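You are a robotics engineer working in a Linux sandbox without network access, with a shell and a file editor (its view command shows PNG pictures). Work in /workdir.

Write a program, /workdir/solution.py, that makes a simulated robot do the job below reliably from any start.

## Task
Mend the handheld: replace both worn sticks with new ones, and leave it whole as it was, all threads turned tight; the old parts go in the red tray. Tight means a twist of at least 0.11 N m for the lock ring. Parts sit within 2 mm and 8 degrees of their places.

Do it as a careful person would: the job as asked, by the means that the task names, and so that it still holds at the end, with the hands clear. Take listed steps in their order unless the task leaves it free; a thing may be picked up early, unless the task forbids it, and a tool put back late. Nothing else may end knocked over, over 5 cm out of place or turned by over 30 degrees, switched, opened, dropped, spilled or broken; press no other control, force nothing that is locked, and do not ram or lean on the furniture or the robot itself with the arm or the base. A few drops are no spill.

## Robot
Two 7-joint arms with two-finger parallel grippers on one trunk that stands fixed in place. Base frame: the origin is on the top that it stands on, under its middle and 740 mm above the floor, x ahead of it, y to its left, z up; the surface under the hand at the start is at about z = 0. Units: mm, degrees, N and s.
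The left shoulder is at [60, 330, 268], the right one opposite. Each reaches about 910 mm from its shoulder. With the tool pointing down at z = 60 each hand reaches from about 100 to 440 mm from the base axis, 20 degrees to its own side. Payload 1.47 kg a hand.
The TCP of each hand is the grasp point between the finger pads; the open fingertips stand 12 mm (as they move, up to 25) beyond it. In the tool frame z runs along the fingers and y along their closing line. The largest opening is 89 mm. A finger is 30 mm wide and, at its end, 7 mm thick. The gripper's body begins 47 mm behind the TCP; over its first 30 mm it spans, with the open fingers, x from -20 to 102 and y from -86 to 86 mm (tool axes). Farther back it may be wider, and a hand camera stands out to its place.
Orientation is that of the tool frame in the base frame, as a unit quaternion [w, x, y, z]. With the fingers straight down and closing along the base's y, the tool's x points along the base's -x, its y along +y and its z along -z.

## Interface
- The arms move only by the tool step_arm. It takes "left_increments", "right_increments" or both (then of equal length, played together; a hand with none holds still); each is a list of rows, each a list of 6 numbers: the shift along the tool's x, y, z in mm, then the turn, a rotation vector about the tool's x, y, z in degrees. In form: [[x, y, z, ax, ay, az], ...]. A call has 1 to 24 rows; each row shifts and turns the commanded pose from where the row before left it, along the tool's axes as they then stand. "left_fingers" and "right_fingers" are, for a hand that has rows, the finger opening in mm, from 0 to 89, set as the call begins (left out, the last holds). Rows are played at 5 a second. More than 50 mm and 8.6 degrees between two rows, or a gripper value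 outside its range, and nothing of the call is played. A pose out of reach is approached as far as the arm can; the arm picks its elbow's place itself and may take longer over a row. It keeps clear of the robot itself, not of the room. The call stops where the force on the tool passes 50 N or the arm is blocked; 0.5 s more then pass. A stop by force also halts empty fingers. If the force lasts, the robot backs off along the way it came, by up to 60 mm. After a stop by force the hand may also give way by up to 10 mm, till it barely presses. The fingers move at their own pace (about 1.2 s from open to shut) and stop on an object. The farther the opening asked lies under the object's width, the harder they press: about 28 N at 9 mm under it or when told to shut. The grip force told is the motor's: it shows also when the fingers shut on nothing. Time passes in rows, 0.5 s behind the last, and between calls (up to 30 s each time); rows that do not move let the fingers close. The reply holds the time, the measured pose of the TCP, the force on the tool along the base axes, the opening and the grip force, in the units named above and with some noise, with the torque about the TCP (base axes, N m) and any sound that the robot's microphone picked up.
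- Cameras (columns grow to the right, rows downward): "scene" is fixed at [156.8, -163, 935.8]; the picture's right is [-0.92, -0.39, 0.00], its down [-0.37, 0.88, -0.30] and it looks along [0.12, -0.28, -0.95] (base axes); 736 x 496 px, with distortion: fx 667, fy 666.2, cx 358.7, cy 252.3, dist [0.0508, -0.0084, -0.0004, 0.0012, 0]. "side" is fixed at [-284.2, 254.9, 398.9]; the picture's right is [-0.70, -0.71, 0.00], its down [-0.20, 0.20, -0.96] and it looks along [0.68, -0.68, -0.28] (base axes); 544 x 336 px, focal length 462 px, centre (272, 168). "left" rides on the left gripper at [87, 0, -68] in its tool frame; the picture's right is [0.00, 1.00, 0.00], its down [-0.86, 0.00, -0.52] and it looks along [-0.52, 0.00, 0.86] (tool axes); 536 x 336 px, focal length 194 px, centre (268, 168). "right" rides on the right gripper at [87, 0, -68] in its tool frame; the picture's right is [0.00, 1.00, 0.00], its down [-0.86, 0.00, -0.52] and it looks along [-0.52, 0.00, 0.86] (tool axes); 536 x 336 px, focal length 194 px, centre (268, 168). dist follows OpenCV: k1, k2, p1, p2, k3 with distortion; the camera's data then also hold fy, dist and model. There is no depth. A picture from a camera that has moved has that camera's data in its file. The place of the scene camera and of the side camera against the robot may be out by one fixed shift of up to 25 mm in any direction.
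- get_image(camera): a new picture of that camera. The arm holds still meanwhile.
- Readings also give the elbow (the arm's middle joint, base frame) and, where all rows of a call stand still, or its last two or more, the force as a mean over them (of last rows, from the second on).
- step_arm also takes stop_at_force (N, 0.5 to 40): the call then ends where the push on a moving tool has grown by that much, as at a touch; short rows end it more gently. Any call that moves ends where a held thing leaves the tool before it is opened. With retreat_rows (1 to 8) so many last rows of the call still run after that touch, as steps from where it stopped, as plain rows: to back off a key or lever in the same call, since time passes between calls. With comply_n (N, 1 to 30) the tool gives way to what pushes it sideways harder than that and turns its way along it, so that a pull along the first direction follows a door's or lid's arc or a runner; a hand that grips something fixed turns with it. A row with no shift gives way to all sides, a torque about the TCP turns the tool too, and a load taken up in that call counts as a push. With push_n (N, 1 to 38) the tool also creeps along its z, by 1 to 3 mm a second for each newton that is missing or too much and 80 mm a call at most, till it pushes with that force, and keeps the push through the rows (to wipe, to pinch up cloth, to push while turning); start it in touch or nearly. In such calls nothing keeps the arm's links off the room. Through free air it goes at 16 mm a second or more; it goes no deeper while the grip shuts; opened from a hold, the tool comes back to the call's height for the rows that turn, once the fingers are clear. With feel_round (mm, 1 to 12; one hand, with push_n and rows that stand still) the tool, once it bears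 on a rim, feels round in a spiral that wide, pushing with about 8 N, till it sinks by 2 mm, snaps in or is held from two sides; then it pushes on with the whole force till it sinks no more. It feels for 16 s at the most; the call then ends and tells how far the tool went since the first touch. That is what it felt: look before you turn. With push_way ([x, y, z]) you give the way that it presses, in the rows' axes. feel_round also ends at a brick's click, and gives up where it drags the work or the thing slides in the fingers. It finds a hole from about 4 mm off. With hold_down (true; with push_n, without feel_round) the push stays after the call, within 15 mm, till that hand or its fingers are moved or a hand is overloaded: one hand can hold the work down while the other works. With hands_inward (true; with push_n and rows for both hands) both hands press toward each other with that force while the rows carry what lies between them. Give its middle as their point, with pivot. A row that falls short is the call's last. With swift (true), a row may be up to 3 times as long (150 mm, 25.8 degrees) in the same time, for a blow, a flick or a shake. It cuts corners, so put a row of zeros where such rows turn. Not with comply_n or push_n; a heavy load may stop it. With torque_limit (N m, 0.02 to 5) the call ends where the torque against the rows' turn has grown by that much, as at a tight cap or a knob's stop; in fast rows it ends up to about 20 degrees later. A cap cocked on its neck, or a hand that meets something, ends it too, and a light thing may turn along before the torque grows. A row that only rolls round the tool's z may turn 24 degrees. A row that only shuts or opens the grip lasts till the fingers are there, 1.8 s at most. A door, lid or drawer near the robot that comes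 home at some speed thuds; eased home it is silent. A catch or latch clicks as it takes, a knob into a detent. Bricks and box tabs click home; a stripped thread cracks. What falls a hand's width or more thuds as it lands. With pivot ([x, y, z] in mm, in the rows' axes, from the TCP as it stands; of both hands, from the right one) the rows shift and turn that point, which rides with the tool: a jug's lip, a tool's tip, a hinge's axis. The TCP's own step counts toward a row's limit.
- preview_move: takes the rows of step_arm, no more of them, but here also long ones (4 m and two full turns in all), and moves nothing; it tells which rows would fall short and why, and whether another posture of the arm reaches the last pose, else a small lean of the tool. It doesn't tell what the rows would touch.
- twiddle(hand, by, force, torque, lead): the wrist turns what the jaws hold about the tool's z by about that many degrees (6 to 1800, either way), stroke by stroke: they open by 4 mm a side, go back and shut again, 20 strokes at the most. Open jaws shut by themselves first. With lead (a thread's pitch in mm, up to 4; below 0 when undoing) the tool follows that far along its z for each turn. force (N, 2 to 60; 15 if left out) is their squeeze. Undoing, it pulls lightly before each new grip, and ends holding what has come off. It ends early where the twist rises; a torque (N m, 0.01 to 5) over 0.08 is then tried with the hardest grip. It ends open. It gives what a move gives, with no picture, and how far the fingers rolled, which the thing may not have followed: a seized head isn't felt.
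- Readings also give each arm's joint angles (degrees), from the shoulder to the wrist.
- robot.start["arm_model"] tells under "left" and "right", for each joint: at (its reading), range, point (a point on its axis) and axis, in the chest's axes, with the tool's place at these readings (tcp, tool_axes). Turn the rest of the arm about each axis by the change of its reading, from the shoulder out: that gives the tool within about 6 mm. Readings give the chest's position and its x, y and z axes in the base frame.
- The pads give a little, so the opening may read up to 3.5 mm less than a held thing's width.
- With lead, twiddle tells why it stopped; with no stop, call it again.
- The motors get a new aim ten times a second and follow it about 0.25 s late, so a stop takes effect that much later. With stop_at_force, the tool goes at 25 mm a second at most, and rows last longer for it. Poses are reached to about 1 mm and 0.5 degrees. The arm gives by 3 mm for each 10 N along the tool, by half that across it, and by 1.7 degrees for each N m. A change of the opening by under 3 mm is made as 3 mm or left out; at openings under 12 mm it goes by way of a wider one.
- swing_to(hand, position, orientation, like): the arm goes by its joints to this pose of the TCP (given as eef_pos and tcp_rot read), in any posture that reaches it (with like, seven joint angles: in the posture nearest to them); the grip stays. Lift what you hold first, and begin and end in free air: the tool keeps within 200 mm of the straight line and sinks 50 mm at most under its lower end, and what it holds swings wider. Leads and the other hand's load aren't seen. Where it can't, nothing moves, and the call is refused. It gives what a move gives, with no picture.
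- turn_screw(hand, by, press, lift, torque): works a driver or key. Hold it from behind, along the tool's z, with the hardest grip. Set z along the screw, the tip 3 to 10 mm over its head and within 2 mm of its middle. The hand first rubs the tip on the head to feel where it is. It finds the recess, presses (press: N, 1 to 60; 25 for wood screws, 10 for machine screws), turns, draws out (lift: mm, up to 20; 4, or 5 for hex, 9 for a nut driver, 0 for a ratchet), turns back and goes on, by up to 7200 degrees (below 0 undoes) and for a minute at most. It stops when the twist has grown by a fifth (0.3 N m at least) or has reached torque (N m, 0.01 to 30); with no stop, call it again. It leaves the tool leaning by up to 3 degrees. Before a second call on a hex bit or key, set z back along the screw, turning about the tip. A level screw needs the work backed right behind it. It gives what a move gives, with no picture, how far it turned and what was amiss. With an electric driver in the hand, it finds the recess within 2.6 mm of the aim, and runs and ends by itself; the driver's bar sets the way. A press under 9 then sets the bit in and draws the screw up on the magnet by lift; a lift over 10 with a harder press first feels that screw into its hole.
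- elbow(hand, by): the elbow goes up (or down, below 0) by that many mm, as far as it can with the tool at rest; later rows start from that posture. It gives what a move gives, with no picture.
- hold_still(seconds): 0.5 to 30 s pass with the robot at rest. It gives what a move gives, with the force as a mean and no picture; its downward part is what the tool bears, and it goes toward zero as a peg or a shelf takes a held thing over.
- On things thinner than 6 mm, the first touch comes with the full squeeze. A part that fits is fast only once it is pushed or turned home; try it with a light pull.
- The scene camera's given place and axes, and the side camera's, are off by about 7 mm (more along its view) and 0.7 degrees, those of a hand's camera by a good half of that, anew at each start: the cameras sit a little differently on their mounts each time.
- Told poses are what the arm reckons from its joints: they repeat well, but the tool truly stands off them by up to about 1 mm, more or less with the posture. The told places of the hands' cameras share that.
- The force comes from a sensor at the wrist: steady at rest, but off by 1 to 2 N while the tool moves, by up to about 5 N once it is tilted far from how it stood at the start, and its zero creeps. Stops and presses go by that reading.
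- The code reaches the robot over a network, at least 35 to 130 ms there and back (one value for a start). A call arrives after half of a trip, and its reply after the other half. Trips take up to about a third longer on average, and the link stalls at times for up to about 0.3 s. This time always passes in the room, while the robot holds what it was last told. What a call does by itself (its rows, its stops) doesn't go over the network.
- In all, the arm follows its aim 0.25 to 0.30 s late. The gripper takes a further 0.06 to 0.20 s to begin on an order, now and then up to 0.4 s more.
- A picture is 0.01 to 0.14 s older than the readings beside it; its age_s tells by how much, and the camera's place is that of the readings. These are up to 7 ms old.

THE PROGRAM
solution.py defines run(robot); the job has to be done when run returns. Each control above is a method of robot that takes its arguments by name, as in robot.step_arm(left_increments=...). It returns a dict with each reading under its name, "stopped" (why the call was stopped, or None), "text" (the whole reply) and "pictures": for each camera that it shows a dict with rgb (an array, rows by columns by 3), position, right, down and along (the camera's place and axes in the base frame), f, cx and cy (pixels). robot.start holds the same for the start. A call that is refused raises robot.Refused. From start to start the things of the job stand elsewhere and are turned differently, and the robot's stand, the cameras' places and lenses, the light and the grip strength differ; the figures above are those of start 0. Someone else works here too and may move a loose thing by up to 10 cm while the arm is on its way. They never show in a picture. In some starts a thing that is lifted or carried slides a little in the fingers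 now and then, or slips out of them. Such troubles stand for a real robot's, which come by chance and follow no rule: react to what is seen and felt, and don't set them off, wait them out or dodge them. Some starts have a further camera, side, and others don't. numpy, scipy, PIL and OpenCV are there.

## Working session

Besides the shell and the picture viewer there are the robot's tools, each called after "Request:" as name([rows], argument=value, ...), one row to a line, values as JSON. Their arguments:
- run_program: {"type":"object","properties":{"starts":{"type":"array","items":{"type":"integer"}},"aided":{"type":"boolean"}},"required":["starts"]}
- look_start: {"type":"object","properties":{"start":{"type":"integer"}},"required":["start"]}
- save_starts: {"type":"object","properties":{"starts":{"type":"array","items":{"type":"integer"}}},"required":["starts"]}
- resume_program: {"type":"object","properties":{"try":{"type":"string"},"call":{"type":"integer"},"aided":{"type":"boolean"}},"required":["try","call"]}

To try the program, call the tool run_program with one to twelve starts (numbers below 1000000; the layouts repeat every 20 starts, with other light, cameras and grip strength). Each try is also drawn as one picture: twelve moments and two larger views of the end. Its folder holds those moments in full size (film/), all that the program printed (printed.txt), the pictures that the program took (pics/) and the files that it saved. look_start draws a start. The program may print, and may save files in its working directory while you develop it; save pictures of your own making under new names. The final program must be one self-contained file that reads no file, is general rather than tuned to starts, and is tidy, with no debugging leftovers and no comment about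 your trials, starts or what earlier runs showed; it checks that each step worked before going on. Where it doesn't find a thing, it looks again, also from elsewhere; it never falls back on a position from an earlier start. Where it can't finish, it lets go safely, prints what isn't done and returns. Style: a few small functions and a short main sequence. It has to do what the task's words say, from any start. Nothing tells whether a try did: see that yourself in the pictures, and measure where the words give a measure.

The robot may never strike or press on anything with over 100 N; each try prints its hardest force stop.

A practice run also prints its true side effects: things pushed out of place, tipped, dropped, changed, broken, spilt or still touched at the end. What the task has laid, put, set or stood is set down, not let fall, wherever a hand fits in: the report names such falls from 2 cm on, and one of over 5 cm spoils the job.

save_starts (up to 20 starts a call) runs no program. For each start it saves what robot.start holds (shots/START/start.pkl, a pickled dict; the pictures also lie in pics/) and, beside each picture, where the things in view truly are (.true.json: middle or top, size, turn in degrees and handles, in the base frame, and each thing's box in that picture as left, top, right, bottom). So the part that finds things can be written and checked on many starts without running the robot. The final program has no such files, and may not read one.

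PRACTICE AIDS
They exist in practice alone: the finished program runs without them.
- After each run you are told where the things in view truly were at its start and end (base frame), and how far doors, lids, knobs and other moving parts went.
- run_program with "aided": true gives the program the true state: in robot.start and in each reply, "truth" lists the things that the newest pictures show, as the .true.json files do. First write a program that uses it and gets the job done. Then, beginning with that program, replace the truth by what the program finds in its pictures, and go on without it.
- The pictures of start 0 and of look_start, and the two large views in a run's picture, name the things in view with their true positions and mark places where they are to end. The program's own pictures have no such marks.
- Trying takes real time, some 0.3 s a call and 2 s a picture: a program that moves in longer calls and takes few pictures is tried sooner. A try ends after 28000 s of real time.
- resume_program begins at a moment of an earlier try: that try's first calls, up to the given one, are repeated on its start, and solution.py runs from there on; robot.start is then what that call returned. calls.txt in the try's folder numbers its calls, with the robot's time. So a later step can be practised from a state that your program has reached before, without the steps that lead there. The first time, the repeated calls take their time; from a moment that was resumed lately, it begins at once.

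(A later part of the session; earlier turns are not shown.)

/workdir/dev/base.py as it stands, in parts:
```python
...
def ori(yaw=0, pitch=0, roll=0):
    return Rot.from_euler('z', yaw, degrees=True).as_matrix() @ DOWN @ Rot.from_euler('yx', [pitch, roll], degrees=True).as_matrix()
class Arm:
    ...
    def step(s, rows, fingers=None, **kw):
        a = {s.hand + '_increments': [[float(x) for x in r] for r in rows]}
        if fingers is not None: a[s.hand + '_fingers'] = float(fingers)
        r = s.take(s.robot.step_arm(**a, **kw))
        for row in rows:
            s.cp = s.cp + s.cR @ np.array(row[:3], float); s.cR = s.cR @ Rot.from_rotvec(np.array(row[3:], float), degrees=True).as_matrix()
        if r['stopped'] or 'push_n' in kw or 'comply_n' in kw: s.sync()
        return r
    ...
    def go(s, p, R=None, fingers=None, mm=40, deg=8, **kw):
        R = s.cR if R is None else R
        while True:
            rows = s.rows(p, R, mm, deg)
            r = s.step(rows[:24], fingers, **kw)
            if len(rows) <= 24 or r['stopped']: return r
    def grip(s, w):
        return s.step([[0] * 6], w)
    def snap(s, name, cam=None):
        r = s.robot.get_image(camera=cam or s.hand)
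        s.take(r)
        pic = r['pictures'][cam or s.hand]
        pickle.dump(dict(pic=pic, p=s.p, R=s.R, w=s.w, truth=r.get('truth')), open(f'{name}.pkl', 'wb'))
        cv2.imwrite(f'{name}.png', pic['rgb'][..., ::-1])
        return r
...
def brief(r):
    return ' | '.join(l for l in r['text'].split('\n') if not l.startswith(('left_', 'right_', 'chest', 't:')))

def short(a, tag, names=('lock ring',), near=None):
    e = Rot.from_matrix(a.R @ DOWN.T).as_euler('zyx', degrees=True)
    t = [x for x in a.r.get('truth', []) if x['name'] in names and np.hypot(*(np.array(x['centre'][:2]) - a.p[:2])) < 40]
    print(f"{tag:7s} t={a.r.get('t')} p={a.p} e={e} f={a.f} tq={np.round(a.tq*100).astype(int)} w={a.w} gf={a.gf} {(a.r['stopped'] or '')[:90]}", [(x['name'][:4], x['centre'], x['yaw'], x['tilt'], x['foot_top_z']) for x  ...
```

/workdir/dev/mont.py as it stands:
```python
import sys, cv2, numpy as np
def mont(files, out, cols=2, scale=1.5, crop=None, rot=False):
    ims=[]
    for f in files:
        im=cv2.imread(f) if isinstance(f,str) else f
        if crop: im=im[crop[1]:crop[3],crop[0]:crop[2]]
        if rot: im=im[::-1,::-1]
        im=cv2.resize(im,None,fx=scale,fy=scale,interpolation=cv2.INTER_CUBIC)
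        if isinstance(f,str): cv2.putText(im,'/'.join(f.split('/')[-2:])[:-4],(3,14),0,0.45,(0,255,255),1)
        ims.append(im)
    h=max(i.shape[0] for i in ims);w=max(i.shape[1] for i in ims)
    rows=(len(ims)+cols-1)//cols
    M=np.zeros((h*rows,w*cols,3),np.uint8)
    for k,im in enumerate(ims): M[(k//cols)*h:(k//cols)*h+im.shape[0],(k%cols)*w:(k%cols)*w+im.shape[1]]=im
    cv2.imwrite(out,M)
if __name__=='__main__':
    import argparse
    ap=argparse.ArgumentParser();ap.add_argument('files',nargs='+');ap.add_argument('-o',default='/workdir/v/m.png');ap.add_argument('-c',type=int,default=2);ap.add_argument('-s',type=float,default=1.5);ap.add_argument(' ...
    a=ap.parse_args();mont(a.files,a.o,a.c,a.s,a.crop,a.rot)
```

Request:
resume_program(try="015_start11", call=148, aided=true)

```text
start 11: the program ran to its end; ended at 249 s after 30 calls; force stops 0; side effects: hh ring1 is still touched; picture: runs/016_start11/film.png
truly, at the start (base frame, mm): new stick middle [295.0, -164.0, 22.0], turned -86.0 degrees; new stick middle [299.0, -218.0, 22.0], turned -86.0 degrees; lock ring middle [192.0, -221.0, 33.0], turned -90.0 degrees; lock ring middle [192.0, -389.0, 33.0], turned -90.0 degrees; worn stick middle [190.0, -221.0, 32.0], turned -90.0 degrees; worn stick middle [190.0, -389.0, 32.0], turned -90.0 degrees; red tray top [301.0, -410.0, 4.0], turned -90.0 degrees; leaflet middle [464.0, -340.0, 133.0], turned -88.0 degrees; wiring chart middle [536.0, 135.0, 133.0], turned -90.0 degrees; drift logger middle [388.0, 52.0, 33.0], turned -90.0 degrees; stick jig middle [388.0, 218.0, 45.0], turned -90.0 degrees; blue plug middle [270.0, -55.0, 6.0], turned -180.0 degrees; red plug middle [227.0, -55.0, 6.0], turned -180.0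 degrees; green tray middle [299.0, -191.0, 6.0], turned -86.0 degrees; red tray middle [301.0, -410.0, 9.0], turned -90.0 degrees; yellow plug middle [184.0, -55.0, 6.0], turned -180.0 degrees
truly, at the end (base frame, mm): new stick middle [295.0, -164.0, 22.0], turned -86.0 degrees; new stick middle [189.0, -389.0, 32.0], turned -95.0 degrees; lock ring middle [193.0, -221.0, 33.0], turned -90.0 degrees; lock ring middle [193.0, -389.0, 51.0], turned -92.0 degrees; worn stick middle [190.0, -221.0, 32.0], turned -90.0 degrees; worn stick middle [298.0, -410.0, 22.0], turned -89.0 degrees; red tray top [301.0, -410.0, 4.0], turned -90.0 degrees; handheld middle [180.0, -305.0, 20.0], turned -90.0 degrees; red tray middle [301.0, -410.0, 9.0], turned -90.0 degrees; green tray middle [299.0, -191.0, 6.0], turned -86.0 degrees; leaflet middle [464.0, -340.0, 133.0], turned -88.0 degrees; stick jig middle [388.0, 218.0, 45.0], turned -90.0 degrees; yellow plug middle [184.0, -55.0, 6.0], turned -180.0 degrees; red plug middle [227.0, -55.0, 6.0], turned -180.0 degrees; green plug middle [141.0, -55.0, 6.0], turned -180.0 degrees; blue plug middle [270.0, -55.0, 6.0], turned -180.0 degrees
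start   t=214.0 p=[ 299.5 -409.8   99.8] e=[-179.89    0.      0.46] f=[ 0.  -0.2 -0.6] tq=[3 1 0] w=34.5 gf=0.0  []
grip    t=220.5 p=[ 301.5 -217.6   55.2] e=[-165.41   -0.13   -0.1 ] f=[ 0.  -0.2  0. ] tq=[3 1 0] w=17.5 gf=24.8  [('new ', [299.0, -219.0, 22.0], -86.0, 1, [4.0, 41.0])]
touch   t=228.0 p=[ 192.  -388.3   70.2] e=[-161.25    0.24    0.08] f=[-0.1  0.   0.4] tq=[-4  4 -1] w=17.5 gf=24.7 stopped in row 12 (right hand): the force on the tool changed by as much as was asked; the [('new ', [190.0, -389.0, 37.0], -82.0, 1, [19.0, 56.0])]
wig     t=229.4 p=[ 192.4 -387.8   69.4] e=[-164.94    0.23   -0.03] f=[-0.1  0.6  1.7] tq=[ 5  5 -2] w=17.5 gf=24.8  [('new ', [190.0, -389.0, 37.0], -86.0, 1, [18.0, 55.0])]
right joints allow a turn about the tool's z of: [130.0, -100.0]
wig     t=230.8 p=[ 192.3 -387.7   66.3] e=[-169.22    0.23   -0.02] f=[ 0.2 -0.3 -0.4] tq=[ 5  3 -1] w=17.5 gf=24.5  [('new ', [190.0, -389.0, 34.0], -90.0, 1, [15.0, 52.0])]
right joints allow a turn about the tool's z of: [130.0, -110.0]
wig     t=232.3 p=[ 192.8 -387.9   65.3] e=[-172.89    0.22   -0.13] f=[-0.4  0.1  3.7] tq=[0 0 1] w=17.5 gf=24.7  [('new ', [190.0, -389.0, 32.0], -93.0, 1, [14.0, 51.0])]
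right joints allow a turn about the tool's z of: [120.0, -110.0]
wig     t=233.7 p=[ 192.3 -387.9   65.3] e=[-176.79   -0.11    0.  ] f=[-1.2 -0.2  0.5] tq=[-3  5 16] w=17.5 gf=24.7  [('new ', [189.0, -389.0, 32.0], -96.0, 1, [14.0, 51.0])]
right joints allow a turn about the tool's z of: [120.0, -110.0]
left    t=235.8 p=[ 192.2 -388.5   99.2] e=[-177.25   -0.23   -0.11] f=[-0.1  0.  -0.3] tq=[ 2 -1 -1] w=34.5 gf=0.1  [('new ', [189.0, -389.0, 32.0], -95.0, 0, [14.0, 51.0])]
ring    t=242.1 p=[ 290.5 -301.5   26.9] e=[-120.57    0.14   -0.21] f=[0.2 0.2 0.9] tq=[ 0  3 -1] w=43.5 gf=24.9  [('lock', [291.0, -301.0, 6.0], -53.0, 0, [0.0, 11.0])]
touch   t=248.5 p=[ 192.5 -389.4   71.7] e=[-159.27    0.     -0.  ] f=[ 0.  -0.1  0.2] tq=[ 2  0 -1] w=43.5 gf=25.1 stopped in row 9 (right hand): the force on the tool changed by as much as was asked; the  [('lock', [193.0, -389.0, 50.0], -92.0, 0, [45.0, 56.0])]
```

```bash
cd /workdir; sed 's/stopped in row.*asked; the/STOP/' runs/016_start11/printed.txt | cut -c1-220; R=runs/016_start11; python3 dev/mont.py $R/new_above.png $R/new_held.png $R/new_over.png $R/new_in.png $R/ring_above.png $R/ring_over.png $R/ring_on.png -c 3 -s 2.6 --crop 168 60 368 260 -o v/b.png; tail -2 $R/calls.txt
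```

```text
start   t=214.0 p=[ 299.5 -409.8   99.8] e=[-179.89    0.      0.46] f=[ 0.  -0.2 -0.6] tq=[3 1 0] w=34.5 gf=0.0  []
grip    t=220.5 p=[ 301.5 -217.6   55.2] e=[-165.41   -0.13   -0.1 ] f=[ 0.  -0.2  0. ] tq=[3 1 0] w=17.5 gf=24.8  [('new ', [299.0, -219.0, 22.0], -86.0, 1, [4.0, 41.0])]
touch   t=228.0 p=[ 192.  -388.3   70.2] e=[-161.25    0.24    0.08] f=[-0.1  0.   0.4] tq=[-4  4 -1] w=17.5 gf=24.7 STOP [('new ', [190.0, -389.0, 37.0], -82.0, 1, [19.0, 56.0])]
wig     t=229.4 p=[ 192.4 -387.8   69.4] e=[-164.94    0.23   -0.03] f=[-0.1  0.6  1.7] tq=[ 5  5 -2] w=17.5 gf=24.8  [('new ', [190.0, -389.0, 37.0], -86.0, 1, [18.0, 55.0])]
right joints allow a turn about the tool's z of: [130.0, -100.0]
wig     t=230.8 p=[ 192.3 -387.7   66.3] e=[-169.22    0.23   -0.02] f=[ 0.2 -0.3 -0.4] tq=[ 5  3 -1] w=17.5 gf=24.5  [('new ', [190.0, -389.0, 34.0], -90.0, 1, [15.0, 52.0])]
right joints allow a turn about the tool's z of: [130.0, -110.0]
wig     t=232.3 p=[ 192.8 -387.9   65.3] e=[-172.89    0.22   -0.13] f=[-0.4  0.1  3.7] tq=[0 0 1] w=17.5 gf=24.7  [('new ', [190.0, -389.0, 32.0], -93.0, 1, [14.0, 51.0])]
right joints allow a turn about the tool's z of: [120.0, -110.0]
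wig     t=233.7 p=[ 192.3 -387.9   65.3] e=[-176.79   -0.11    0.  ] f=[-1.2 -0.2  0.5] tq=[-3  5 16] w=17.5 gf=24.7  [('new ', [189.0, -389.0, 32.0], -96.0, 1, [14.0, 51.0])]
right joints allow a turn about the tool's z of: [120.0, -110.0]
left    t=235.8 p=[ 192.2 -388.5   99.2] e=[-177.25   -0.23   -0.11] f=[-0.1  0.  -0.3] tq=[ 2 -1 -1] w=34.5 gf=0.1  [('new ', [189.0, -389.0, 32.0], -95.0, 0, [14.0, 51.0])]
ring    t=242.1 p=[ 290.5 -301.5   26.9] e=[-120.57    0.14   -0.21] f=[0.2 0.2 0.9] tq=[ 0  3 -1] w=43.5 gf=24.9  [('lock', [291.0, -301.0, 6.0], -53.0, 0, [0.0, 11.0])]
touch   t=248.5 p=[ 192.5 -389.4   71.7] e=[-159.27    0.     -0.  ] f=[ 0.  -0.1  0.2] tq=[ 2  0 -1] w=43.5 gf=25.1 STOP  [('lock', [193.0, -389.0, 50.0], -92.0, 0, [45.0, 56.0])]
177 248.5 s step_arm
178 248.6 s get_image
```

View /workdir/v/b.png

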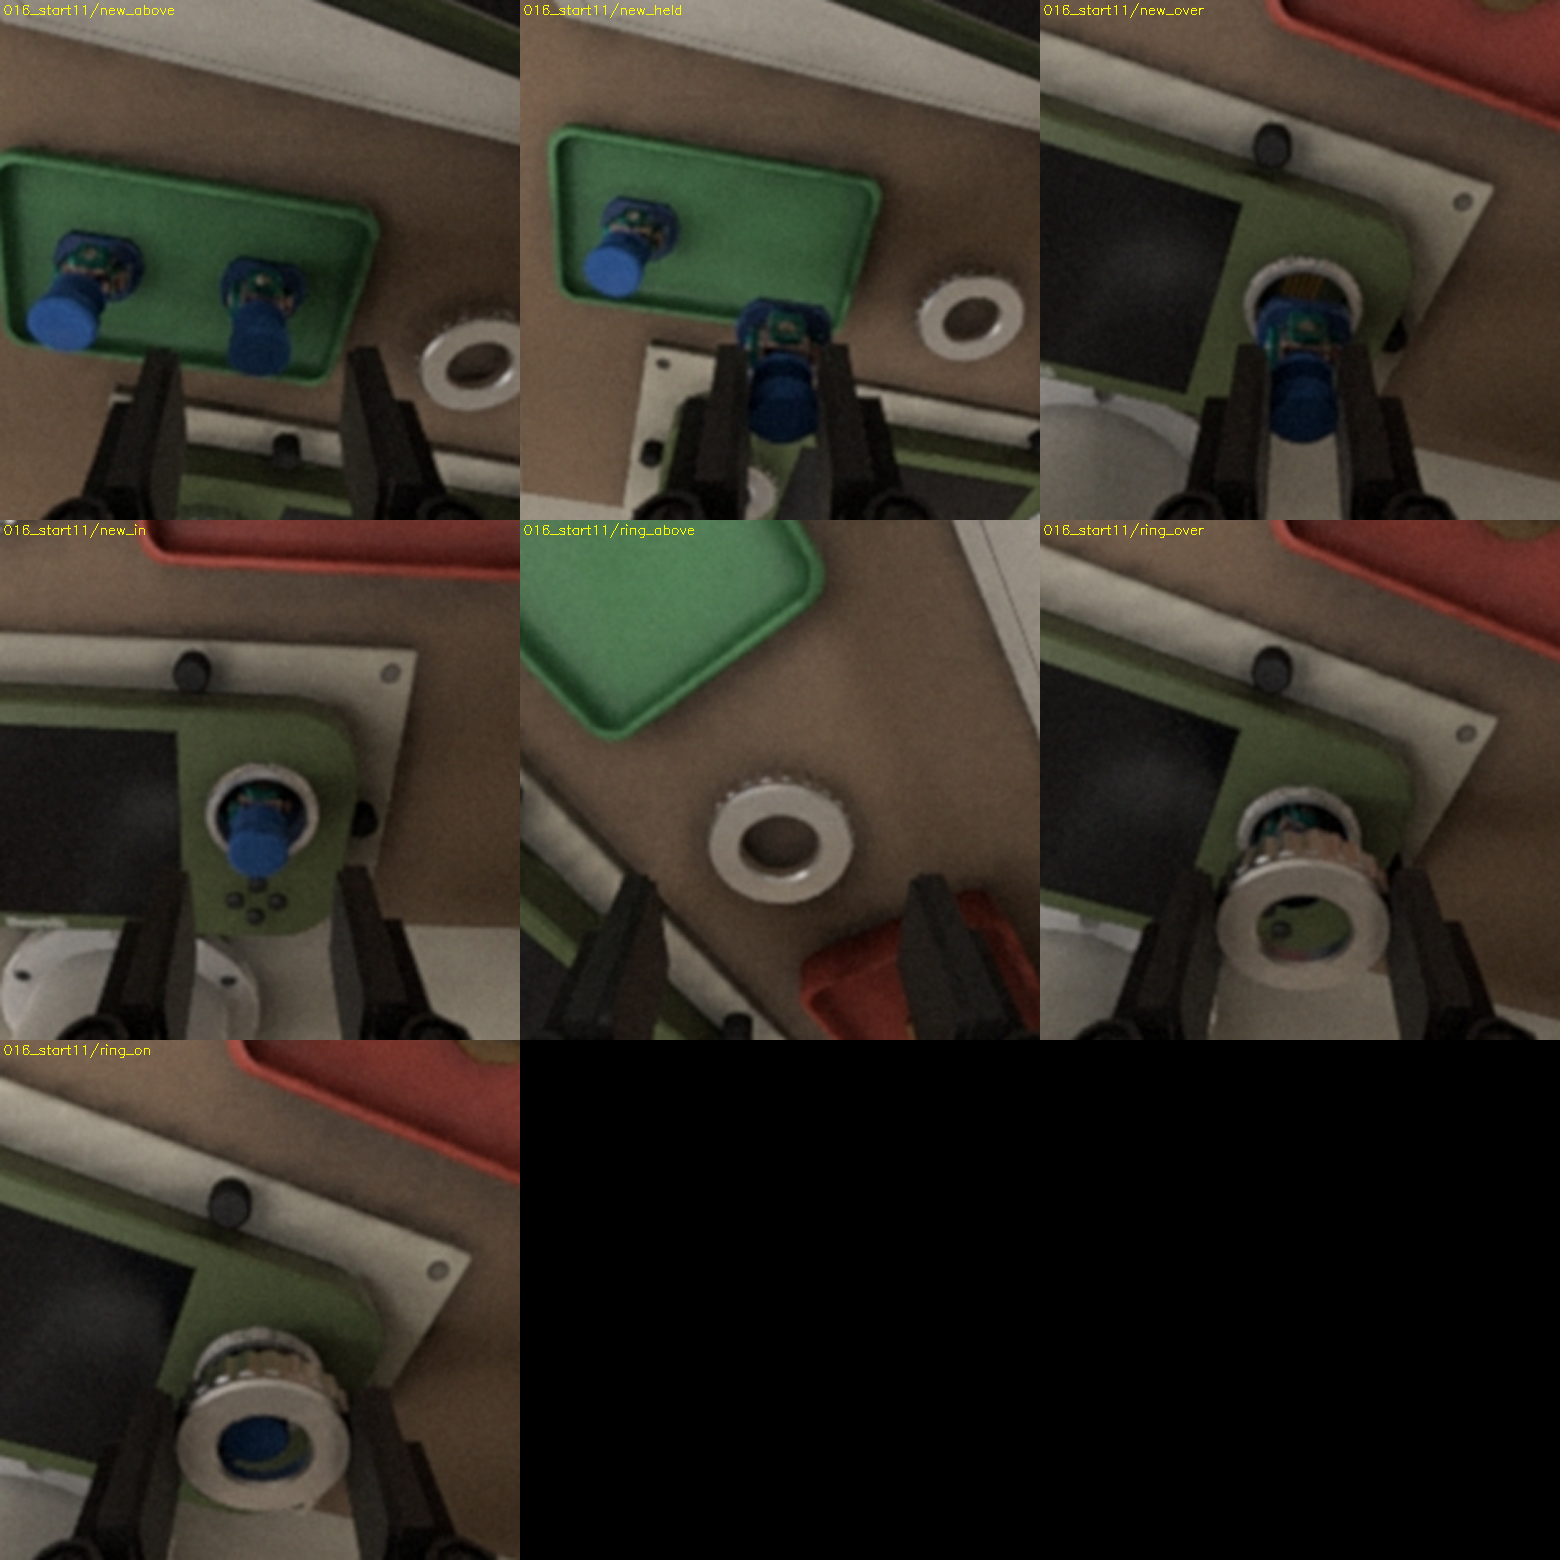

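```bash
cd /workdir; cat > dev/e13.py <<'E'
def run(robot):
    a = Arm(robot); short(a, 'start')
    a.go([192.5, -389.4, 75]); a.go([191, -389, 75]); 
    a.go([191, -389, 50], mm=2, stop_at_force=3); short(a, 'touch'); a.snap('ring_on')
    for k in range(12):
        for i in range(3 if k < 6 else 6):
            n = 6 if k < 6 else 3
            a.step([[0, 0, 0, 0, 0, 5]] * n, push_n=3, torque_limit=0.08); short(a, f'turn{k}')
            if a.r['stopped']: print(brief(a.r)); a.snap('seated'); return
        a.grip(52)
        a.step([[0, 0, 0, 0, 0, -22.5]] * 4); a.grip(30); short(a, 'regrip')
E
cat dev/base.py dev/plan.py dev/e13.py > solution.py
```

```text
(no output)
```

Request:
resume_program(try="016_start11", call=177, aided=true)

```text
start 11: the program ran to its end; ended at 387 s after 94 calls; force stops 0; side effects: hh ring1 is still touched; picture: runs/017_start11/film.png
truly, at the start (base frame, mm): new stick middle [295.0, -164.0, 22.0], turned -86.0 degrees; new stick middle [299.0, -218.0, 22.0], turned -86.0 degrees; lock ring middle [192.0, -221.0, 33.0], turned -90.0 degrees; lock ring middle [192.0, -389.0, 33.0], turned -90.0 degrees; worn stick middle [190.0, -221.0, 32.0], turned -90.0 degrees; worn stick middle [190.0, -389.0, 32.0], turned -90.0 degrees; red tray top [301.0, -410.0, 4.0], turned -90.0 degrees; leaflet middle [464.0, -340.0, 133.0], turned -88.0 degrees; wiring chart middle [536.0, 135.0, 133.0], turned -90.0 degrees; drift logger middle [388.0, 52.0, 33.0], turned -90.0 degrees; stick jig middle [388.0, 218.0, 45.0], turned -90.0 degrees; blue plug middle [270.0, -55.0, 6.0], turned -180.0 degrees; red plug middle [227.0, -55.0, 6.0], turned -180.0 degrees; green tray middle [299.0, -191.0,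 6.0], turned -86.0 degrees; red tray middle [301.0, -410.0, 9.0], turned -90.0 degrees; yellow plug middle [184.0, -55.0, 6.0], turned -180.0 degrees
truly, at the end (base frame, mm): new stick middle [295.0, -164.0, 22.0], turned -86.0 degrees; new stick middle [190.0, -390.0, 32.0], turned -94.0 degrees; lock ring middle [193.0, -222.0, 33.0], turned -90.0 degrees; lock ring middle [192.0, -390.0, 33.0], turned -74.0 degrees; worn stick middle [190.0, -222.0, 32.0], turned -90.0 degrees; worn stick middle [298.0, -410.0, 22.0], turned -89.0 degrees; red tray top [301.0, -410.0, 4.0], turned -90.0 degrees; handheld middle [180.0, -306.0, 20.0], turned -90.0 degrees; red tray middle [301.0, -410.0, 9.0], turned -90.0 degrees; green tray middle [299.0, -191.0, 6.0], turned -86.0 degrees; leaflet middle [464.0, -340.0, 133.0], turned -88.0 degrees; stick jig middle [388.0, 218.0, 45.0], turned -90.0 degrees; yellow plug middle [184.0, -55.0, 6.0], turned -180.0 degrees; red plug middle [227.0, -55.0, 6.0], turned -180.0 degrees; green plug middle [141.0, -55.0, 6.0], turned -180.0 degrees; blue plug middle [270.0, -55.0, 6.0], turned -180.0 degrees
.     -0.  ] f=[-0.3  0.5  3.7] tq=[-1  5 -4] w=30.0 gf=0.5  [('lock', [191.0, -390.0, 33.0], -69.0, 0, [27.0, 38.0])]
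turn10  t=363.3 p=[ 190.6 -388.7   63.3] e=[-174.27    0.     -0.  ] f=[-0.5 -0.3  3.3] tq=[ 2 -1  3] w=29.5 gf=0.6  [('lock', [191.0, -390.0, 33.0], -70.0, 0, [27.0, 38.0])]
turn10  t=364.6 p=[ 191.4 -389.4   63.2] e=[170.71   0.    -0.  ] f=[0.4 0.4 3.7] tq=[1 1 3] w=29.5 gf=0.2  [('lock', [191.0, -390.0, 33.0], -70.0, 0, [27.0, 38.0])]
turn10  t=365.8 p=[ 190.5 -389.    63.3] e=[155.76   0.    -0.  ] f=[0.9 0.  3.9] tq=[1 8 2] w=29.5 gf=0.7  [('lock', [191.0, -390.0, 33.0], -71.0, 0, [27.0, 38.0])]
turn10  t=367.0 p=[ 190.5 -389.    63.3] e=[140.74   0.    -0.  ] f=[ 0.  -0.6  3.7] tq=[7 3 2] w=29.5 gf=0.3  [('lock', [191.0, -390.0, 33.0], -72.0, 0, [27.0, 38.0])]
turn10  t=368.2 p=[ 190.6 -389.2   63.3] e=[125.49   0.    -0.  ] f=[0.2 0.2 0.9] tq=[1 4 0] w=29.5 gf=0.1  [('lock', [191.0, -390.0, 33.0], -72.0, 0, [27.0, 38.0])]
turn10  t=369.5 p=[ 190.5 -388.8   63.3] e=[110.62   0.    -0.  ] f=[-1.1 -0.6  3.4] tq=[3 2 1] w=29.5 gf=0.3  [('lock', [191.0, -389.0, 33.0], -73.0, 0, [27.0, 38.0])]
regrip  t=374.2 p=[ 190.9 -389.    63.4] e=[-159.27    0.     -0.  ] f=[ 0.1 -0.2  3.1] tq=[-3  1  2] w=30.0 gf=1.2  [('lock', [191.0, -389.0, 33.0], -73.0, 0, [27.0, 38.0])]
turn11  t=375.8 p=[ 191.2 -389.1   63.4] e=[-174.16    0.     -0.  ] f=[-0.7  0.2  7.1] tq=[0 1 8] w=29.5 gf=0.9  [('lock', [191.0, -389.0, 33.0], -73.0, 0, [27.0, 38.0])]
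turn11  t=377.0 p=[ 190.7 -388.8   63.4] e=[170.71   0.    -0.  ] f=[-0.5  0.   4.1] tq=[3 5 1] w=29.5 gf=0.5  [('lock', [191.0, -389.0, 33.0], -73.0, 0, [27.0, 38.0])]
turn11  t=378.7 p=[ 190.9 -389.1   63.4] e=[155.63  -0.09  -0.14] f=[ 0.3 -1.7  3.4] tq=[-2  6  3] w=29.5 gf=0.0  [('lock', [191.0, -389.0, 33.0], -73.0, 0, [27.0, 38.0])]
turn11  t=379.9 p=[ 190.9 -388.7   63.4] e=[140.85   0.    -0.  ] f=[0.2 0.3 3.3] tq=[-4 -1  2] w=29.5 gf=0.2  [('lock', [191.0, -389.0, 33.0], -74.0, 0, [27.0, 38.0])]
turn11  t=381.1 p=[ 191.3 -389.1   63.4] e=[125.74   0.    -0.  ] f=[ 0.1 -0.4  4.5] tq=[2 5 3] w=29.5 gf=0.4  [('lock', [191.0, -389.0, 33.0], -74.0, 0, [27.0, 38.0])]
turn11  t=382.4 p=[ 190.5 -388.6   63.4] e=[110.62   0.    -0.  ] f=[0.4 0.5 0.1] tq=[-3  2  0] w=29.5 gf=0.4  [('lock', [191.0, -389.0, 33.0], -74.0, 0, [27.0, 38.0])]
regrip  t=386.5 p=[ 190.7 -388.6   63.3] e=[-159.13   -0.13   -0.09] f=[-0.4  1.4  2.1] tq=[10  5 -1] w=30.0 gf=1.0  [('lock', [192.0, -390.0, 33.0], -74.0, 0, [27.0, 38.0])]
```

```bash
cd /workdir; sed 's/stopped in row.*asked; the/STOP/' runs/017_start11/printed.txt | cut -c1-250; tail -2 runs/017_start11/calls.txt
```

```text
start   t=249.3 p=[ 192.5 -389.5   66. ] e=[-159.27    0.11   -0.02] f=[-0.4 -0.2  0.4] tq=[ 5 -1 -1] w=30.5 gf=0.0 STOP [('lock', [191.0, -389.0, 36.0], -87.0, 0, [30.0, 41.0])]
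touch   t=252.8 p=[ 190.7 -388.7   66. ] e=[-159.27    0.     -0.  ] f=[-0.2 -0.3  0.3] tq=[ 4 -2  0] w=30.5 gf=0.2 STOP  [('lock', [191.0, -389.0, 36.0], -87.0, 0, [30.0, 41.0])]
turn0   t=254.8 p=[ 190.7 -388.8   65.9] e=[170.6   -0.11  -0.01] f=[0.8 0.5 3.5] tq=[7 1 2] w=30.5 gf=0.2  [('lock', [191.0, -389.0, 36.0], -110.0, 0, [30.0, 41.0])]
turn0   t=257.0 p=[ 190.8 -388.7   65.9] e=[140.85   0.11   0.04] f=[0.1 0.  1. ] tq=[ 2 -1 -2] w=30.5 gf=0.2  [('lock', [191.0, -389.0, 36.0], -133.0, 0, [30.0, 41.0])]
turn0   t=259.3 p=[ 190.7 -388.8   65.7] e=[110.78   0.    -0.  ] f=[0.5 0.3 0.4] tq=[-1  8 -1] w=30.5 gf=0.1  [('lock', [191.0, -389.0, 35.0], -158.0, 0, [30.0, 41.0])]
regrip  t=263.5 p=[ 190.8 -389.1   65.8] e=[-159.49   -0.11    0.02] f=[ 1.  -1.6  2.5] tq=[-4  2  0] w=30.8 gf=0.7  [('lock', [191.0, -389.0, 35.0], -158.0, 0, [30.0, 41.0])]
turn1   t=265.4 p=[ 190.9 -388.7   65.7] e=[170.71  -0.11  -0.01] f=[ 0.7 -0.4  4.1] tq=[4 2 2] w=30.5 gf=0.1  [('lock', [191.0, -389.0, 35.0], 176.0, 0, [30.0, 41.0])]
turn1   t=267.6 p=[ 191.  -388.3   65.5] e=[140.59   0.    -0.  ] f=[-0.1  0.4  3.3] tq=[10  0  1] w=30.5 gf=0.2  [('lock', [191.0, -389.0, 35.0], 155.0, 0, [30.0, 41.0])]
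turn1   t=269.4 p=[ 190.9 -388.6   65.4] e=[110.62   0.    -0.  ] f=[ 0.1 -0.1  0.8] tq=[4 2 0] w=30.5 gf=0.1  [('lock', [191.0, -389.0, 35.0], 132.0, 0, [30.0, 41.0])]
regrip  t=273.3 p=[ 190.7 -389.    65.7] e=[-159.15    0.11   -0.02] f=[ 1.1 -2.   2.5] tq=[ 4  2 -1] w=29.5 gf=0.9  [('lock', [191.0, -389.0, 35.0], 132.0, 0, [30.0, 41.0])]
turn2   t=275.1 p=[ 190.3 -388.6   65.5] e=[170.82  -0.01   0.11] f=[0.1 1.2 4. ] tq=[6 1 0] w=29.5 gf=0.0  [('lock', [191.0, -389.0, 35.0], 110.0, 0, [30.0, 41.0])]
turn2   t=277.3 p=[ 190.6 -388.4   65.4] e=[140.48   0.    -0.  ] f=[ 0.3 -0.1  3.3] tq=[-1  3  0] w=29.5 gf=0.1  [('lock', [191.0, -389.0, 35.0], 90.0, 0, [29.0, 40.0])]
turn2   t=279.2 p=[ 190.8 -388.3   65.3] e=[110.52   0.    -0.  ] f=[-0.1  0.2  4.4] tq=[ 7 -2  2] w=29.5 gf=0.2  [('lock', [191.0, -389.0, 35.0], 68.0, 0, [29.0, 40.0])]
regrip  t=283.9 p=[ 191.  -388.7   65.4] e=[-159.27    0.11   -0.02] f=[-0.2 -0.3  3.4] tq=[-1  1 -1] w=29.5 gf=0.6  [('lock', [191.0, -389.0, 35.0], 68.0, 0, [29.0, 40.0])]
turn3   t=285.8 p=[ 190.9 -388.7   65.3] e=[170.71  -0.11  -0.01] f=[1.2 0.7 3.3] tq=[8 0 1] w=29.5 gf=0.5  [('lock', [191.0, -389.0, 35.0], 41.0, 0, [29.0, 40.0])]
turn3   t=287.6 p=[ 191.3 -388.5   65.2] e=[140.48   0.    -0.  ] f=[-0.5  0.5  4.2] tq=[2 4 1] w=29.5 gf=0.1  [('lock', [191.0, -389.0, 35.0], 18.0, 0, [29.0, 40.0])]
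turn3   t=289.8 p=[ 190.7 -388.4   65.1] e=[110.36   0.    -0.  ] f=[-0.3  0.   3.7] tq=[5 2 1] w=29.5 gf=0.2  [('lock', [191.0, -389.0, 35.0], -3.0, 0, [29.0, 40.0])]
regrip  t=294.6 p=[ 190.5 -388.1   64.9] e=[-159.27    0.2    -0.15] f=[-0.5  1.   3.7] tq=[4 6 2] w=30.0 gf=0.8  [('lock', [192.0, -389.0, 35.0], -4.0, 0, [29.0, 40.0])]
turn4   t=296.4 p=[ 191.  -388.6   64.8] e=[170.94  -0.11  -0.01] f=[-0.4  0.5  4. ] tq=[5 2 1] w=29.5 gf=0.2  [('lock', [191.0, -389.0, 34.0], -30.0, 0, [29.0, 40.0])]
turn4   t=298.8 p=[ 191.  -389.    64.8] e=[140.48   0.    -0.  ] f=[0.4 0.6 3.6] tq=[3 5 0] w=29.5 gf=0.1  [('lock', [191.0, -389.0, 34.0], -57.0, 0, [29.0, 40.0])]
turn4   t=300.6 p=[ 191.2 -388.9   64.7] e=[110.68   0.    -0.  ] f=[-0.2  0.7  3.3] tq=[5 0 1] w=29.5 gf=0.4  [('lock', [191.0, -389.0, 34.0], -81.0, 0, [29.0, 40.0])]
regrip  t=304.9 p=[ 190.9 -388.9   64.7] e=[-159.02    0.     -0.  ] f=[-0.3  0.   2.9] tq=[4 4 2] w=29.5 gf=0.7  [('lock', [191.0, -390.0, 34.0], -82.0, 0, [29.0, 40.0])]
turn5   t=306.7 p=[ 190.8 -388.7   64.6] e=[170.48   0.    -0.  ] f=[-0.2  0.   3.5] tq=[6 3 0] w=29.5 gf=0.1  [('lock', [191.0, -390.0, 34.0], -108.0, 0, [29.0, 40.0])]
turn5   t=308.6 p=[ 190.3 -388.3   64.6] e=[140.59   0.    -0.  ] f=[0.3 0.1 3.8] tq=[-2  6  2] w=29.5 gf=0.1  [('lock', [191.0, -390.0, 34.0], -133.0, 0, [29.0, 40.0])]
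turn5   t=310.4 p=[ 190.6 -388.2   64.5] e=[110.62  -0.07   0.09] f=[1.6 1.  3.5] tq=[4 3 0] w=29.5 gf=0.1  [('lock', [191.0, -390.0, 34.0], -157.0, 0, [28.0, 39.0])]
regrip  t=314.5 p=[ 190.4 -388.6   64.4] e=[-159.13   -0.11    0.02] f=[-0.3  0.   2.2] tq=[ 5  5 -1] w=29.5 gf=0.8  [('lock', [191.0, -390.0, 34.0], -157.0, 0, [28.0, 39.0])]
turn6   t=315.7 p=[ 191.2 -389.    64.2] e=[-174.38   -0.11    0.01] f=[-0.7  0.   3.1] tq=[5 5 2] w=29.5 gf=0.1  [('lock', [191.0, -390.0, 34.0], -171.0, 0, [28.0, 39.0])]
turn6   t=316.9 p=[ 190.7 -388.8   64.2] e=[170.82   0.    -0.  ] f=[-0.3  0.5  3.5] tq=[5 4 2] w=29.5 gf=0.3  [('lock', [191.0, -390.0, 34.0], 179.0, 0, [28.0, 39.0])]
turn6   t=318.4 p=[ 190.9 -389.2   64.1] e=[155.63  -0.11  -0.02] f=[ 0.1 -1.3  3.4] tq=[ 0  3 -1] w=29.5 gf=0.3  [('lock', [191.0, -390.0, 34.0], 166.0, 0, [28.0, 39.0])]
turn6   t=319.6 p=[ 190.8 -388.9   64.1] e=[140.85  -0.11  -0.04] f=[-0.7 -0.3  3.6] tq=[10  2  2] w=29.5 gf=0.1  [('lock', [191.0, -390.0, 34.0], 155.0, 0, [28.0, 39.0])]
turn6   t=320.8 p=[ 191.  -388.9   64. ] e=[125.74   0.    -0.  ] f=[0.  0.6 3.6] tq=[0 8 2] w=29.5 gf=0.5  [('lock', [191.0, -390.0, 34.0], 142.0, 0, [28.0, 39.0])]
turn6   t=322.0 p=[ 190.7 -388.8   64. ] e=[110.52  -0.09  -0.07] f=[-0.2  0.2  3.4] tq=[ 6 -1  0] w=29.5 gf=0.1  [('lock', [191.0, -390.0, 34.0], 130.0, 0, [28.0, 39.0])]
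regrip  t=326.5 p=[ 190.1 -388.    64.2] e=[-159.49   -0.11    0.02] f=[-0.8  1.4  1.9] tq=[17  6 -1] w=29.5 gf=1.2  [('lock', [191.0, -390.0, 34.0], 130.0, 0, [28.0, 39.0])]
turn7   t=327.7 p=[ 191.1 -389.5   64. ] e=[-174.27   -0.11    0.01] f=[ 0.1 -1.   2.8] tq=[-2  6  2] w=29.5 gf=0.0  [('lock', [191.0, -390.0, 34.0], 120.0, 0, [28.0, 39.0])]
turn7   t=328.9 p=[ 191.3 -388.8   64. ] e=[170.71  -0.1   -0.24] f=[ 0.2 -0.9  2.9] tq=[7 6 2] w=29.2 gf=0.1  [('lock', [191.0, -390.0, 34.0], 105.0, 0, [28.0, 39.0])]
turn7   t=330.2 p=[ 190.8 -389.1   63.9] e=[155.76   0.02  -0.11] f=[-0.5  0.   3.1] tq=[5 4 1] w=29.5 gf=0.1  [('lock', [191.0, -390.0, 33.0], 92.0, 0, [28.0, 39.0])]
turn7   t=331.4 p=[ 191.1 -389.    63.9] e=[140.48  -0.11  -0.04] f=[ 0.1 -1.   3.5] tq=[1 2 1] w=29.2 gf=0.1  [('lock', [191.0, -390.0, 33.0], 77.0, 0, [28.0, 39.0])]
turn7   t=332.6 p=[ 191.3 -388.8   63.8] e=[125.59  -0.15  -0.21] f=[-0.4 -1.4  3.3] tq=[6 3 2] w=29.5 gf=0.0  [('lock', [191.0, -390.0, 33.0], 66.0, 0, [28.0, 39.0])]
turn7   t=333.9 p=[ 191.1 -388.8   63.8] e=[110.52  -0.12  -0.22] f=[-0.3  0.4  3.6] tq=[10  2  2] w=29.5 gf=0.1  [('lock', [191.0, -390.0, 33.0], 52.0, 0, [28.0, 39.0])]
regrip  t=337.9 p=[ 190.5 -388.1   63.5] e=[-159.15   -0.23    0.04] f=[-0.3  1.5  3.2] tq=[ 9  8 -1] w=30.0 gf=1.3  [('lock', [191.0, -390.0, 33.0], 52.0, 0, [28.0, 39.0])]
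turn8   t=339.2 p=[ 190.7 -388.9   63.7] e=[-174.5    -0.23    0.01] f=[ 0.8 -1.   2.8] tq=[7 5 1] w=29.5 gf=0.1  [('lock', [191.0, -390.0, 33.0], 40.0, 0, [28.0, 39.0])]
turn8   t=340.4 p=[ 190.8 -389.    63.7] e=[170.94  -0.11  -0.01] f=[1.3 0.7 3.2] tq=[ 7 -2  1] w=29.5 gf=0.6  [('lock', [191.0, -390.0, 33.0], 27.0, 0, [28.0, 39.0])]
turn8   t=341.9 p=[ 190.4 -388.8   63.6] e=[155.63  -0.31  -0.18] f=[1.5 0.  2.9] tq=[4 0 1] w=29.5 gf=0.4  [('lock', [191.0, -390.0, 33.0], 16.0, 0, [28.0, 39.0])]
turn8   t=343.2 p=[ 190.5 -388.9   63.6] e=[140.85  -0.11  -0.04] f=[0.  0.  0.8] tq=[4 2 0] w=29.5 gf=0.0  [('lock', [191.0, -390.0, 33.0], 5.0, 0, [28.0, 39.0])]
turn8   t=344.4 p=[ 190.9 -388.8   63.5] e=[125.59   0.    -0.  ] f=[-0.8  0.2  3.7] tq=[0 2 2] w=29.5 gf=0.1  [('lock', [191.0, -390.0, 33.0], -9.0, 0, [28.0, 39.0])]
turn8   t=345.6 p=[ 191.  -388.9   63.5] e=[110.62  -0.09  -0.07] f=[ 0.6 -1.   3. ] tq=[ 1 10  2] w=29.5 gf=0.1  [('lock', [191.0, -390.0, 33.0], -20.0, 0, [27.0, 39.0])]
regrip  t=349.7 p=[ 190.4 -388.    63.3] e=[-159.38   -0.11    0.02] f=[-0.9  2.2  3.6] tq=[ 5  2 -1] w=30.0 gf=0.7  [('lock', [191.0, -390.0, 33.0], -20.0, 0, [27.0, 38.0])]
turn9   t=350.9 p=[ 191.2 -389.    63.4] e=[-174.27   -0.11    0.01] f=[-0.1  0.8  3.5] tq=[ 1 -1  1] w=29.5 gf=0.2  [('lock', [191.0, -390.0, 33.0], -33.0, 0, [27.0, 38.0])]
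turn9   t=352.1 p=[ 190.3 -388.8   63.4] e=[170.6   -0.11  -0.01] f=[-0.4 -0.1  3. ] tq=[3 2 2] w=29.5 gf=0.1  [('lock', [191.0, -390.0, 33.0], -44.0, 0, [27.0, 38.0])]
turn9   t=353.4 p=[ 190.6 -388.6   63.3] e=[155.63  -0.11  -0.02] f=[ 0.4 -0.3  4.1] tq=[3 5 1] w=29.5 gf=0.0  [('lock', [191.0, -390.0, 33.0], -59.0, 0, [27.0, 38.0])]
turn9   t=354.6 p=[ 190.8 -388.9   63.3] e=[140.48   0.    -0.  ] f=[-0.1 -0.3  3.7] tq=[7 3 5] w=29.5 gf=0.0  [('lock', [191.0, -390.0, 33.0], -67.0, 0, [27.0, 38.0])]
turn9   t=355.9 p=[ 190.7 -389.    63.2] e=[125.59   0.    -0.  ] f=[-0.5 -0.5  3.4] tq=[4 2 3] w=29.5 gf=0.2  [('lock', [191.0, -390.0, 33.0], -68.0, 0, [27.0, 38.0])]
turn9   t=357.1 p=[ 190.6 -389.    63.2] e=[110.52  -0.09  -0.07] f=[ 1.2 -1.   3.2] tq=[-2  0 -1] w=29.5 gf=0.2  [('lock', [191.0, -390.0, 33.0], -69.0, 0, [27.0, 38.0])]
regrip  t=361.7 p=[ 190.4 -388.6   63.3] e=[-159.38    0.     -0.  ] f=[-0.3  0.5  3.7] tq=[-1  5 -4] w=30.0 gf=0.5  [('lock', [191.0, -390.0, 33.0], -69.0, 0, [27.0, 38.0])]
turn10  t=363.3 p=[ 190.6 -388.7   63.3] e=[-174.27    0.     -0.  ] f=[-0.5 -0.3  3.3] tq=[ 2 -1  3] w=29.5 gf=0.6  [('lock', [191.0, -390.0, 33.0], -70.0, 0, [27.0, 38.0])]
turn10  t=364.6 p=[ 191.4 -389.4   63.2] e=[170.71   0.    -0.  ] f=[0.4 0.4 3.7] tq=[1 1 3] w=29.5 gf=0.2  [('lock', [191.0, -390.0, 33.0], -70.0, 0, [27.0, 38.0])]
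turn10  t=365.8 p=[ 190.5 -389.    63.3] e=[155.76   0.    -0.  ] f=[0.9 0.  3.9] tq=[1 8 2] w=29.5 gf=0.7  [('lock', [191.0, -390.0, 33.0], -71.0, 0, [27.0, 38.0])]
turn10  t=367.0 p=[ 190.5 -389.    63.3] e=[140.74   0.    -0.  ] f=[ 0.  -0.6  3.7] tq=[7 3 2] w=29.5 gf=0.3  [('lock', [191.0, -390.0, 33.0], -72.0, 0, [27.0, 38.0])]
turn10  t=368.2 p=[ 190.6 -389.2   63.3] e=[125.49   0.    -0.  ] f=[0.2 0.2 0.9] tq=[1 4 0] w=29.5 gf=0.1  [('lock', [191.0, -390.0, 33.0], -72.0, 0, [27.0, 38.0])]
turn10  t=369.5 p=[ 190.5 -388.8   63.3] e=[110.62   0.    -0.  ] f=[-1.1 -0.6  3.4] tq=[3 2 1] w=29.5 gf=0.3  [('lock', [191.0, -389.0, 33.0], -73.0, 0, [27.0, 38.0])]
regrip  t=374.2 p=[ 190.9 -389.    63.4] e=[-159.27    0.     -0.  ] f=[ 0.1 -0.2  3.1] tq=[-3  1  2] w=30.0 gf=1.2  [('lock', [191.0, -389.0, 33.0], -73.0, 0, [27.0, 38.0])]
turn11  t=375.8 p=[ 191.2 -389.1   63.4] e=[-174.16    0.     -0.  ] f=[-0.7  0.2  7.1] tq=[0 1 8] w=29.5 gf=0.9  [('lock', [191.0, -389.0, 33.0], -73.0, 0, [27.0, 38.0])]
turn11  t=377.0 p=[ 190.7 -388.8   63.4] e=[170.71   0.    -0.  ] f=[-0.5  0.   4.1] tq=[3 5 1] w=29.5 gf=0.5  [('lock', [191.0, -389.0, 33.0], -73.0, 0, [27.0, 38.0])]
turn11  t=378.7 p=[ 190.9 -389.1   63.4] e=[155.63  -0.09  -0.14] f=[ 0.3 -1.7  3.4] tq=[-2  6  3] w=29.5 gf=0.0  [('lock', [191.0, -389.0, 33.0], -73.0, 0, [27.0, 38.0])]
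turn11  t=379.9 p=[ 190.9 -388.7   63.4] e=[140.85   0.    -0.  ] f=[0.2 0.3 3.3] tq=[-4 -1  2] w=29.5 gf=0.2  [('lock', [191.0, -389.0, 33.0], -74.0, 0, [27.0, 38.0])]
turn11  t=381.1 p=[ 191.3 -389.1   63.4] e=[125.74   0.    -0.  ] f=[ 0.1 -0.4  4.5] tq=[2 5 3] w=29.5 gf=0.4  [('lock', [191.0, -389.0, 33.0], -74.0, 0, [27.0, 38.0])]
turn11  t=382.4 p=[ 190.5 -388.6   63.4] e=[110.62   0.    -0.  ] f=[0.4 0.5 0.1] tq=[-3  2  0] w=29.5 gf=0.4  [('lock', [191.0, -389.0, 33.0], -74.0, 0, [27.0, 38.0])]
regrip  t=386.5 p=[ 190.7 -388.6   63.3] e=[-159.13   -0.13   -0.09] f=[-0.4  1.4  2.1] tq=[10  5 -1] w=30.0 gf=1.0  [('lock', [192.0, -390.0, 33.0], -74.0, 0, [27.0, 38.0])]
270 385.1 s step_arm
271 386.5 s step_arm
```

```bash
cd /workdir; sed -n '168,182p' runs/017_start11/calls.txt; sed -n '168,180p' runs/016_start11/calls.txt; ls runs/017_start11/film runs/017_start11/pics; python3 dev/mont.py runs/017_start11/ring_on.png runs/017_start11/film/00* runs/017_start11/film/01* runs/016_start11/film/11* -c 2 -s 1.3 -o v/b.png
```

```text
168 238.1 s step_arm
169 239.1 s step_arm
170 239.2 s get_image
171 240.9 s step_arm
172 242.1 s step_arm
173 243.5 s step_arm
174 245.4 s step_arm
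175 246.3 s step_arm
176 246.4 s get_image
177 249.3 s step_arm
178 250.2 s step_arm
179 251.0 s step_arm
180 252.8 s step_arm
181 252.9 s get_image
182 254.8 s step_arm
168 238.1 s step_arm
169 239.1 s step_arm
170 239.2 s get_image
171 240.9 s step_arm
172 242.1 s step_arm
173 243.5 s step_arm
174 245.2 s step_arm
175 246.1 s step_arm
176 246.2 s get_image
177 248.5 s step_arm
178 248.6 s get_image
runs/017_start11/film:
00_213s.png
01_225s.png
02_238s.png
03_251s.png
04_265s.png
05_281s.png
06_313s.png
07_330s.png
08_348s.png
09_367s.png
10_386s.png
11_387s.png

runs/017_start11/pics:
224_right.json
224_right.png
```

View /workdir/v/b.png

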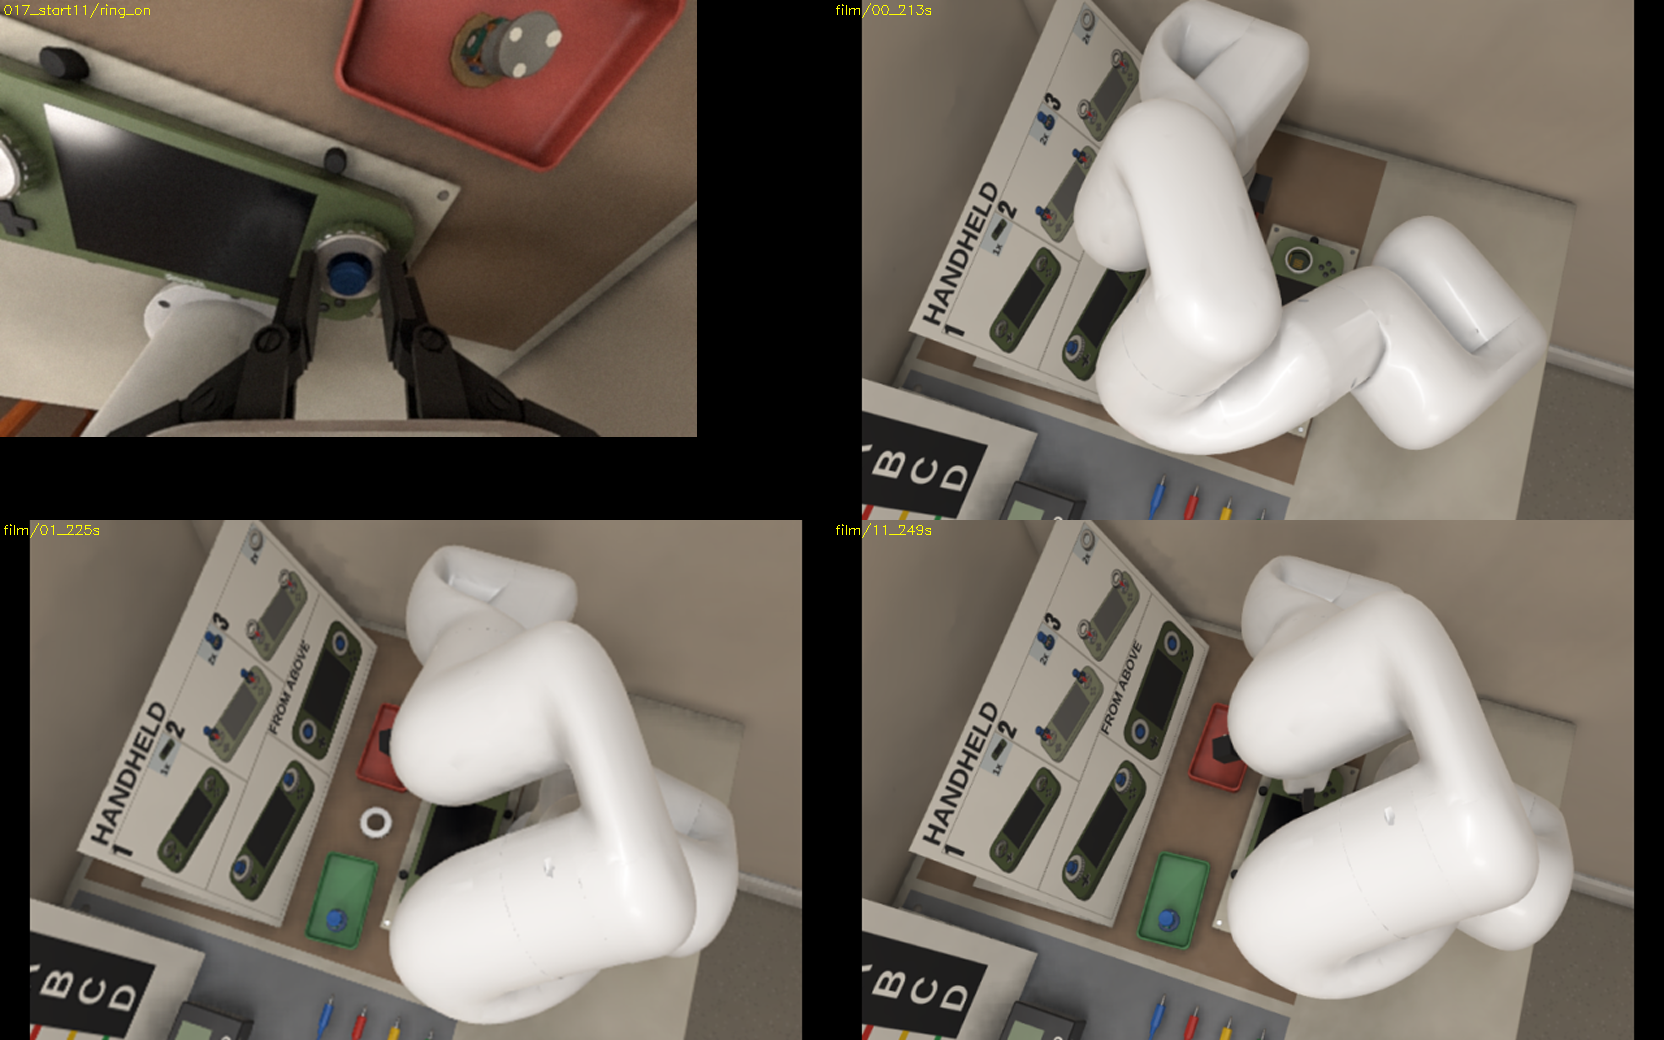

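```bash
cd /workdir; cat > dev/e14.py <<'E'
def run(robot):
    a = Arm(robot); short(a, 'start')
    a.go([191.5, -389.4, 67], fingers=54); a.go([191.5, -389.4, 54.5], ori(-159), mm=5); a.grip(30); short(a, 'grip')
    for k in range(24):
        a.step([[0, 0, 0, 0, 0, 3]] + [[0] * 6] * 3); short(a, f'{3*k+3}')
        t = brief(a.r)
        if 'sound' in t or 'crack' in t: print(t)
E
cat dev/base.py dev/plan.py dev/e14.py > solution.py
```

```text
(no output)
```

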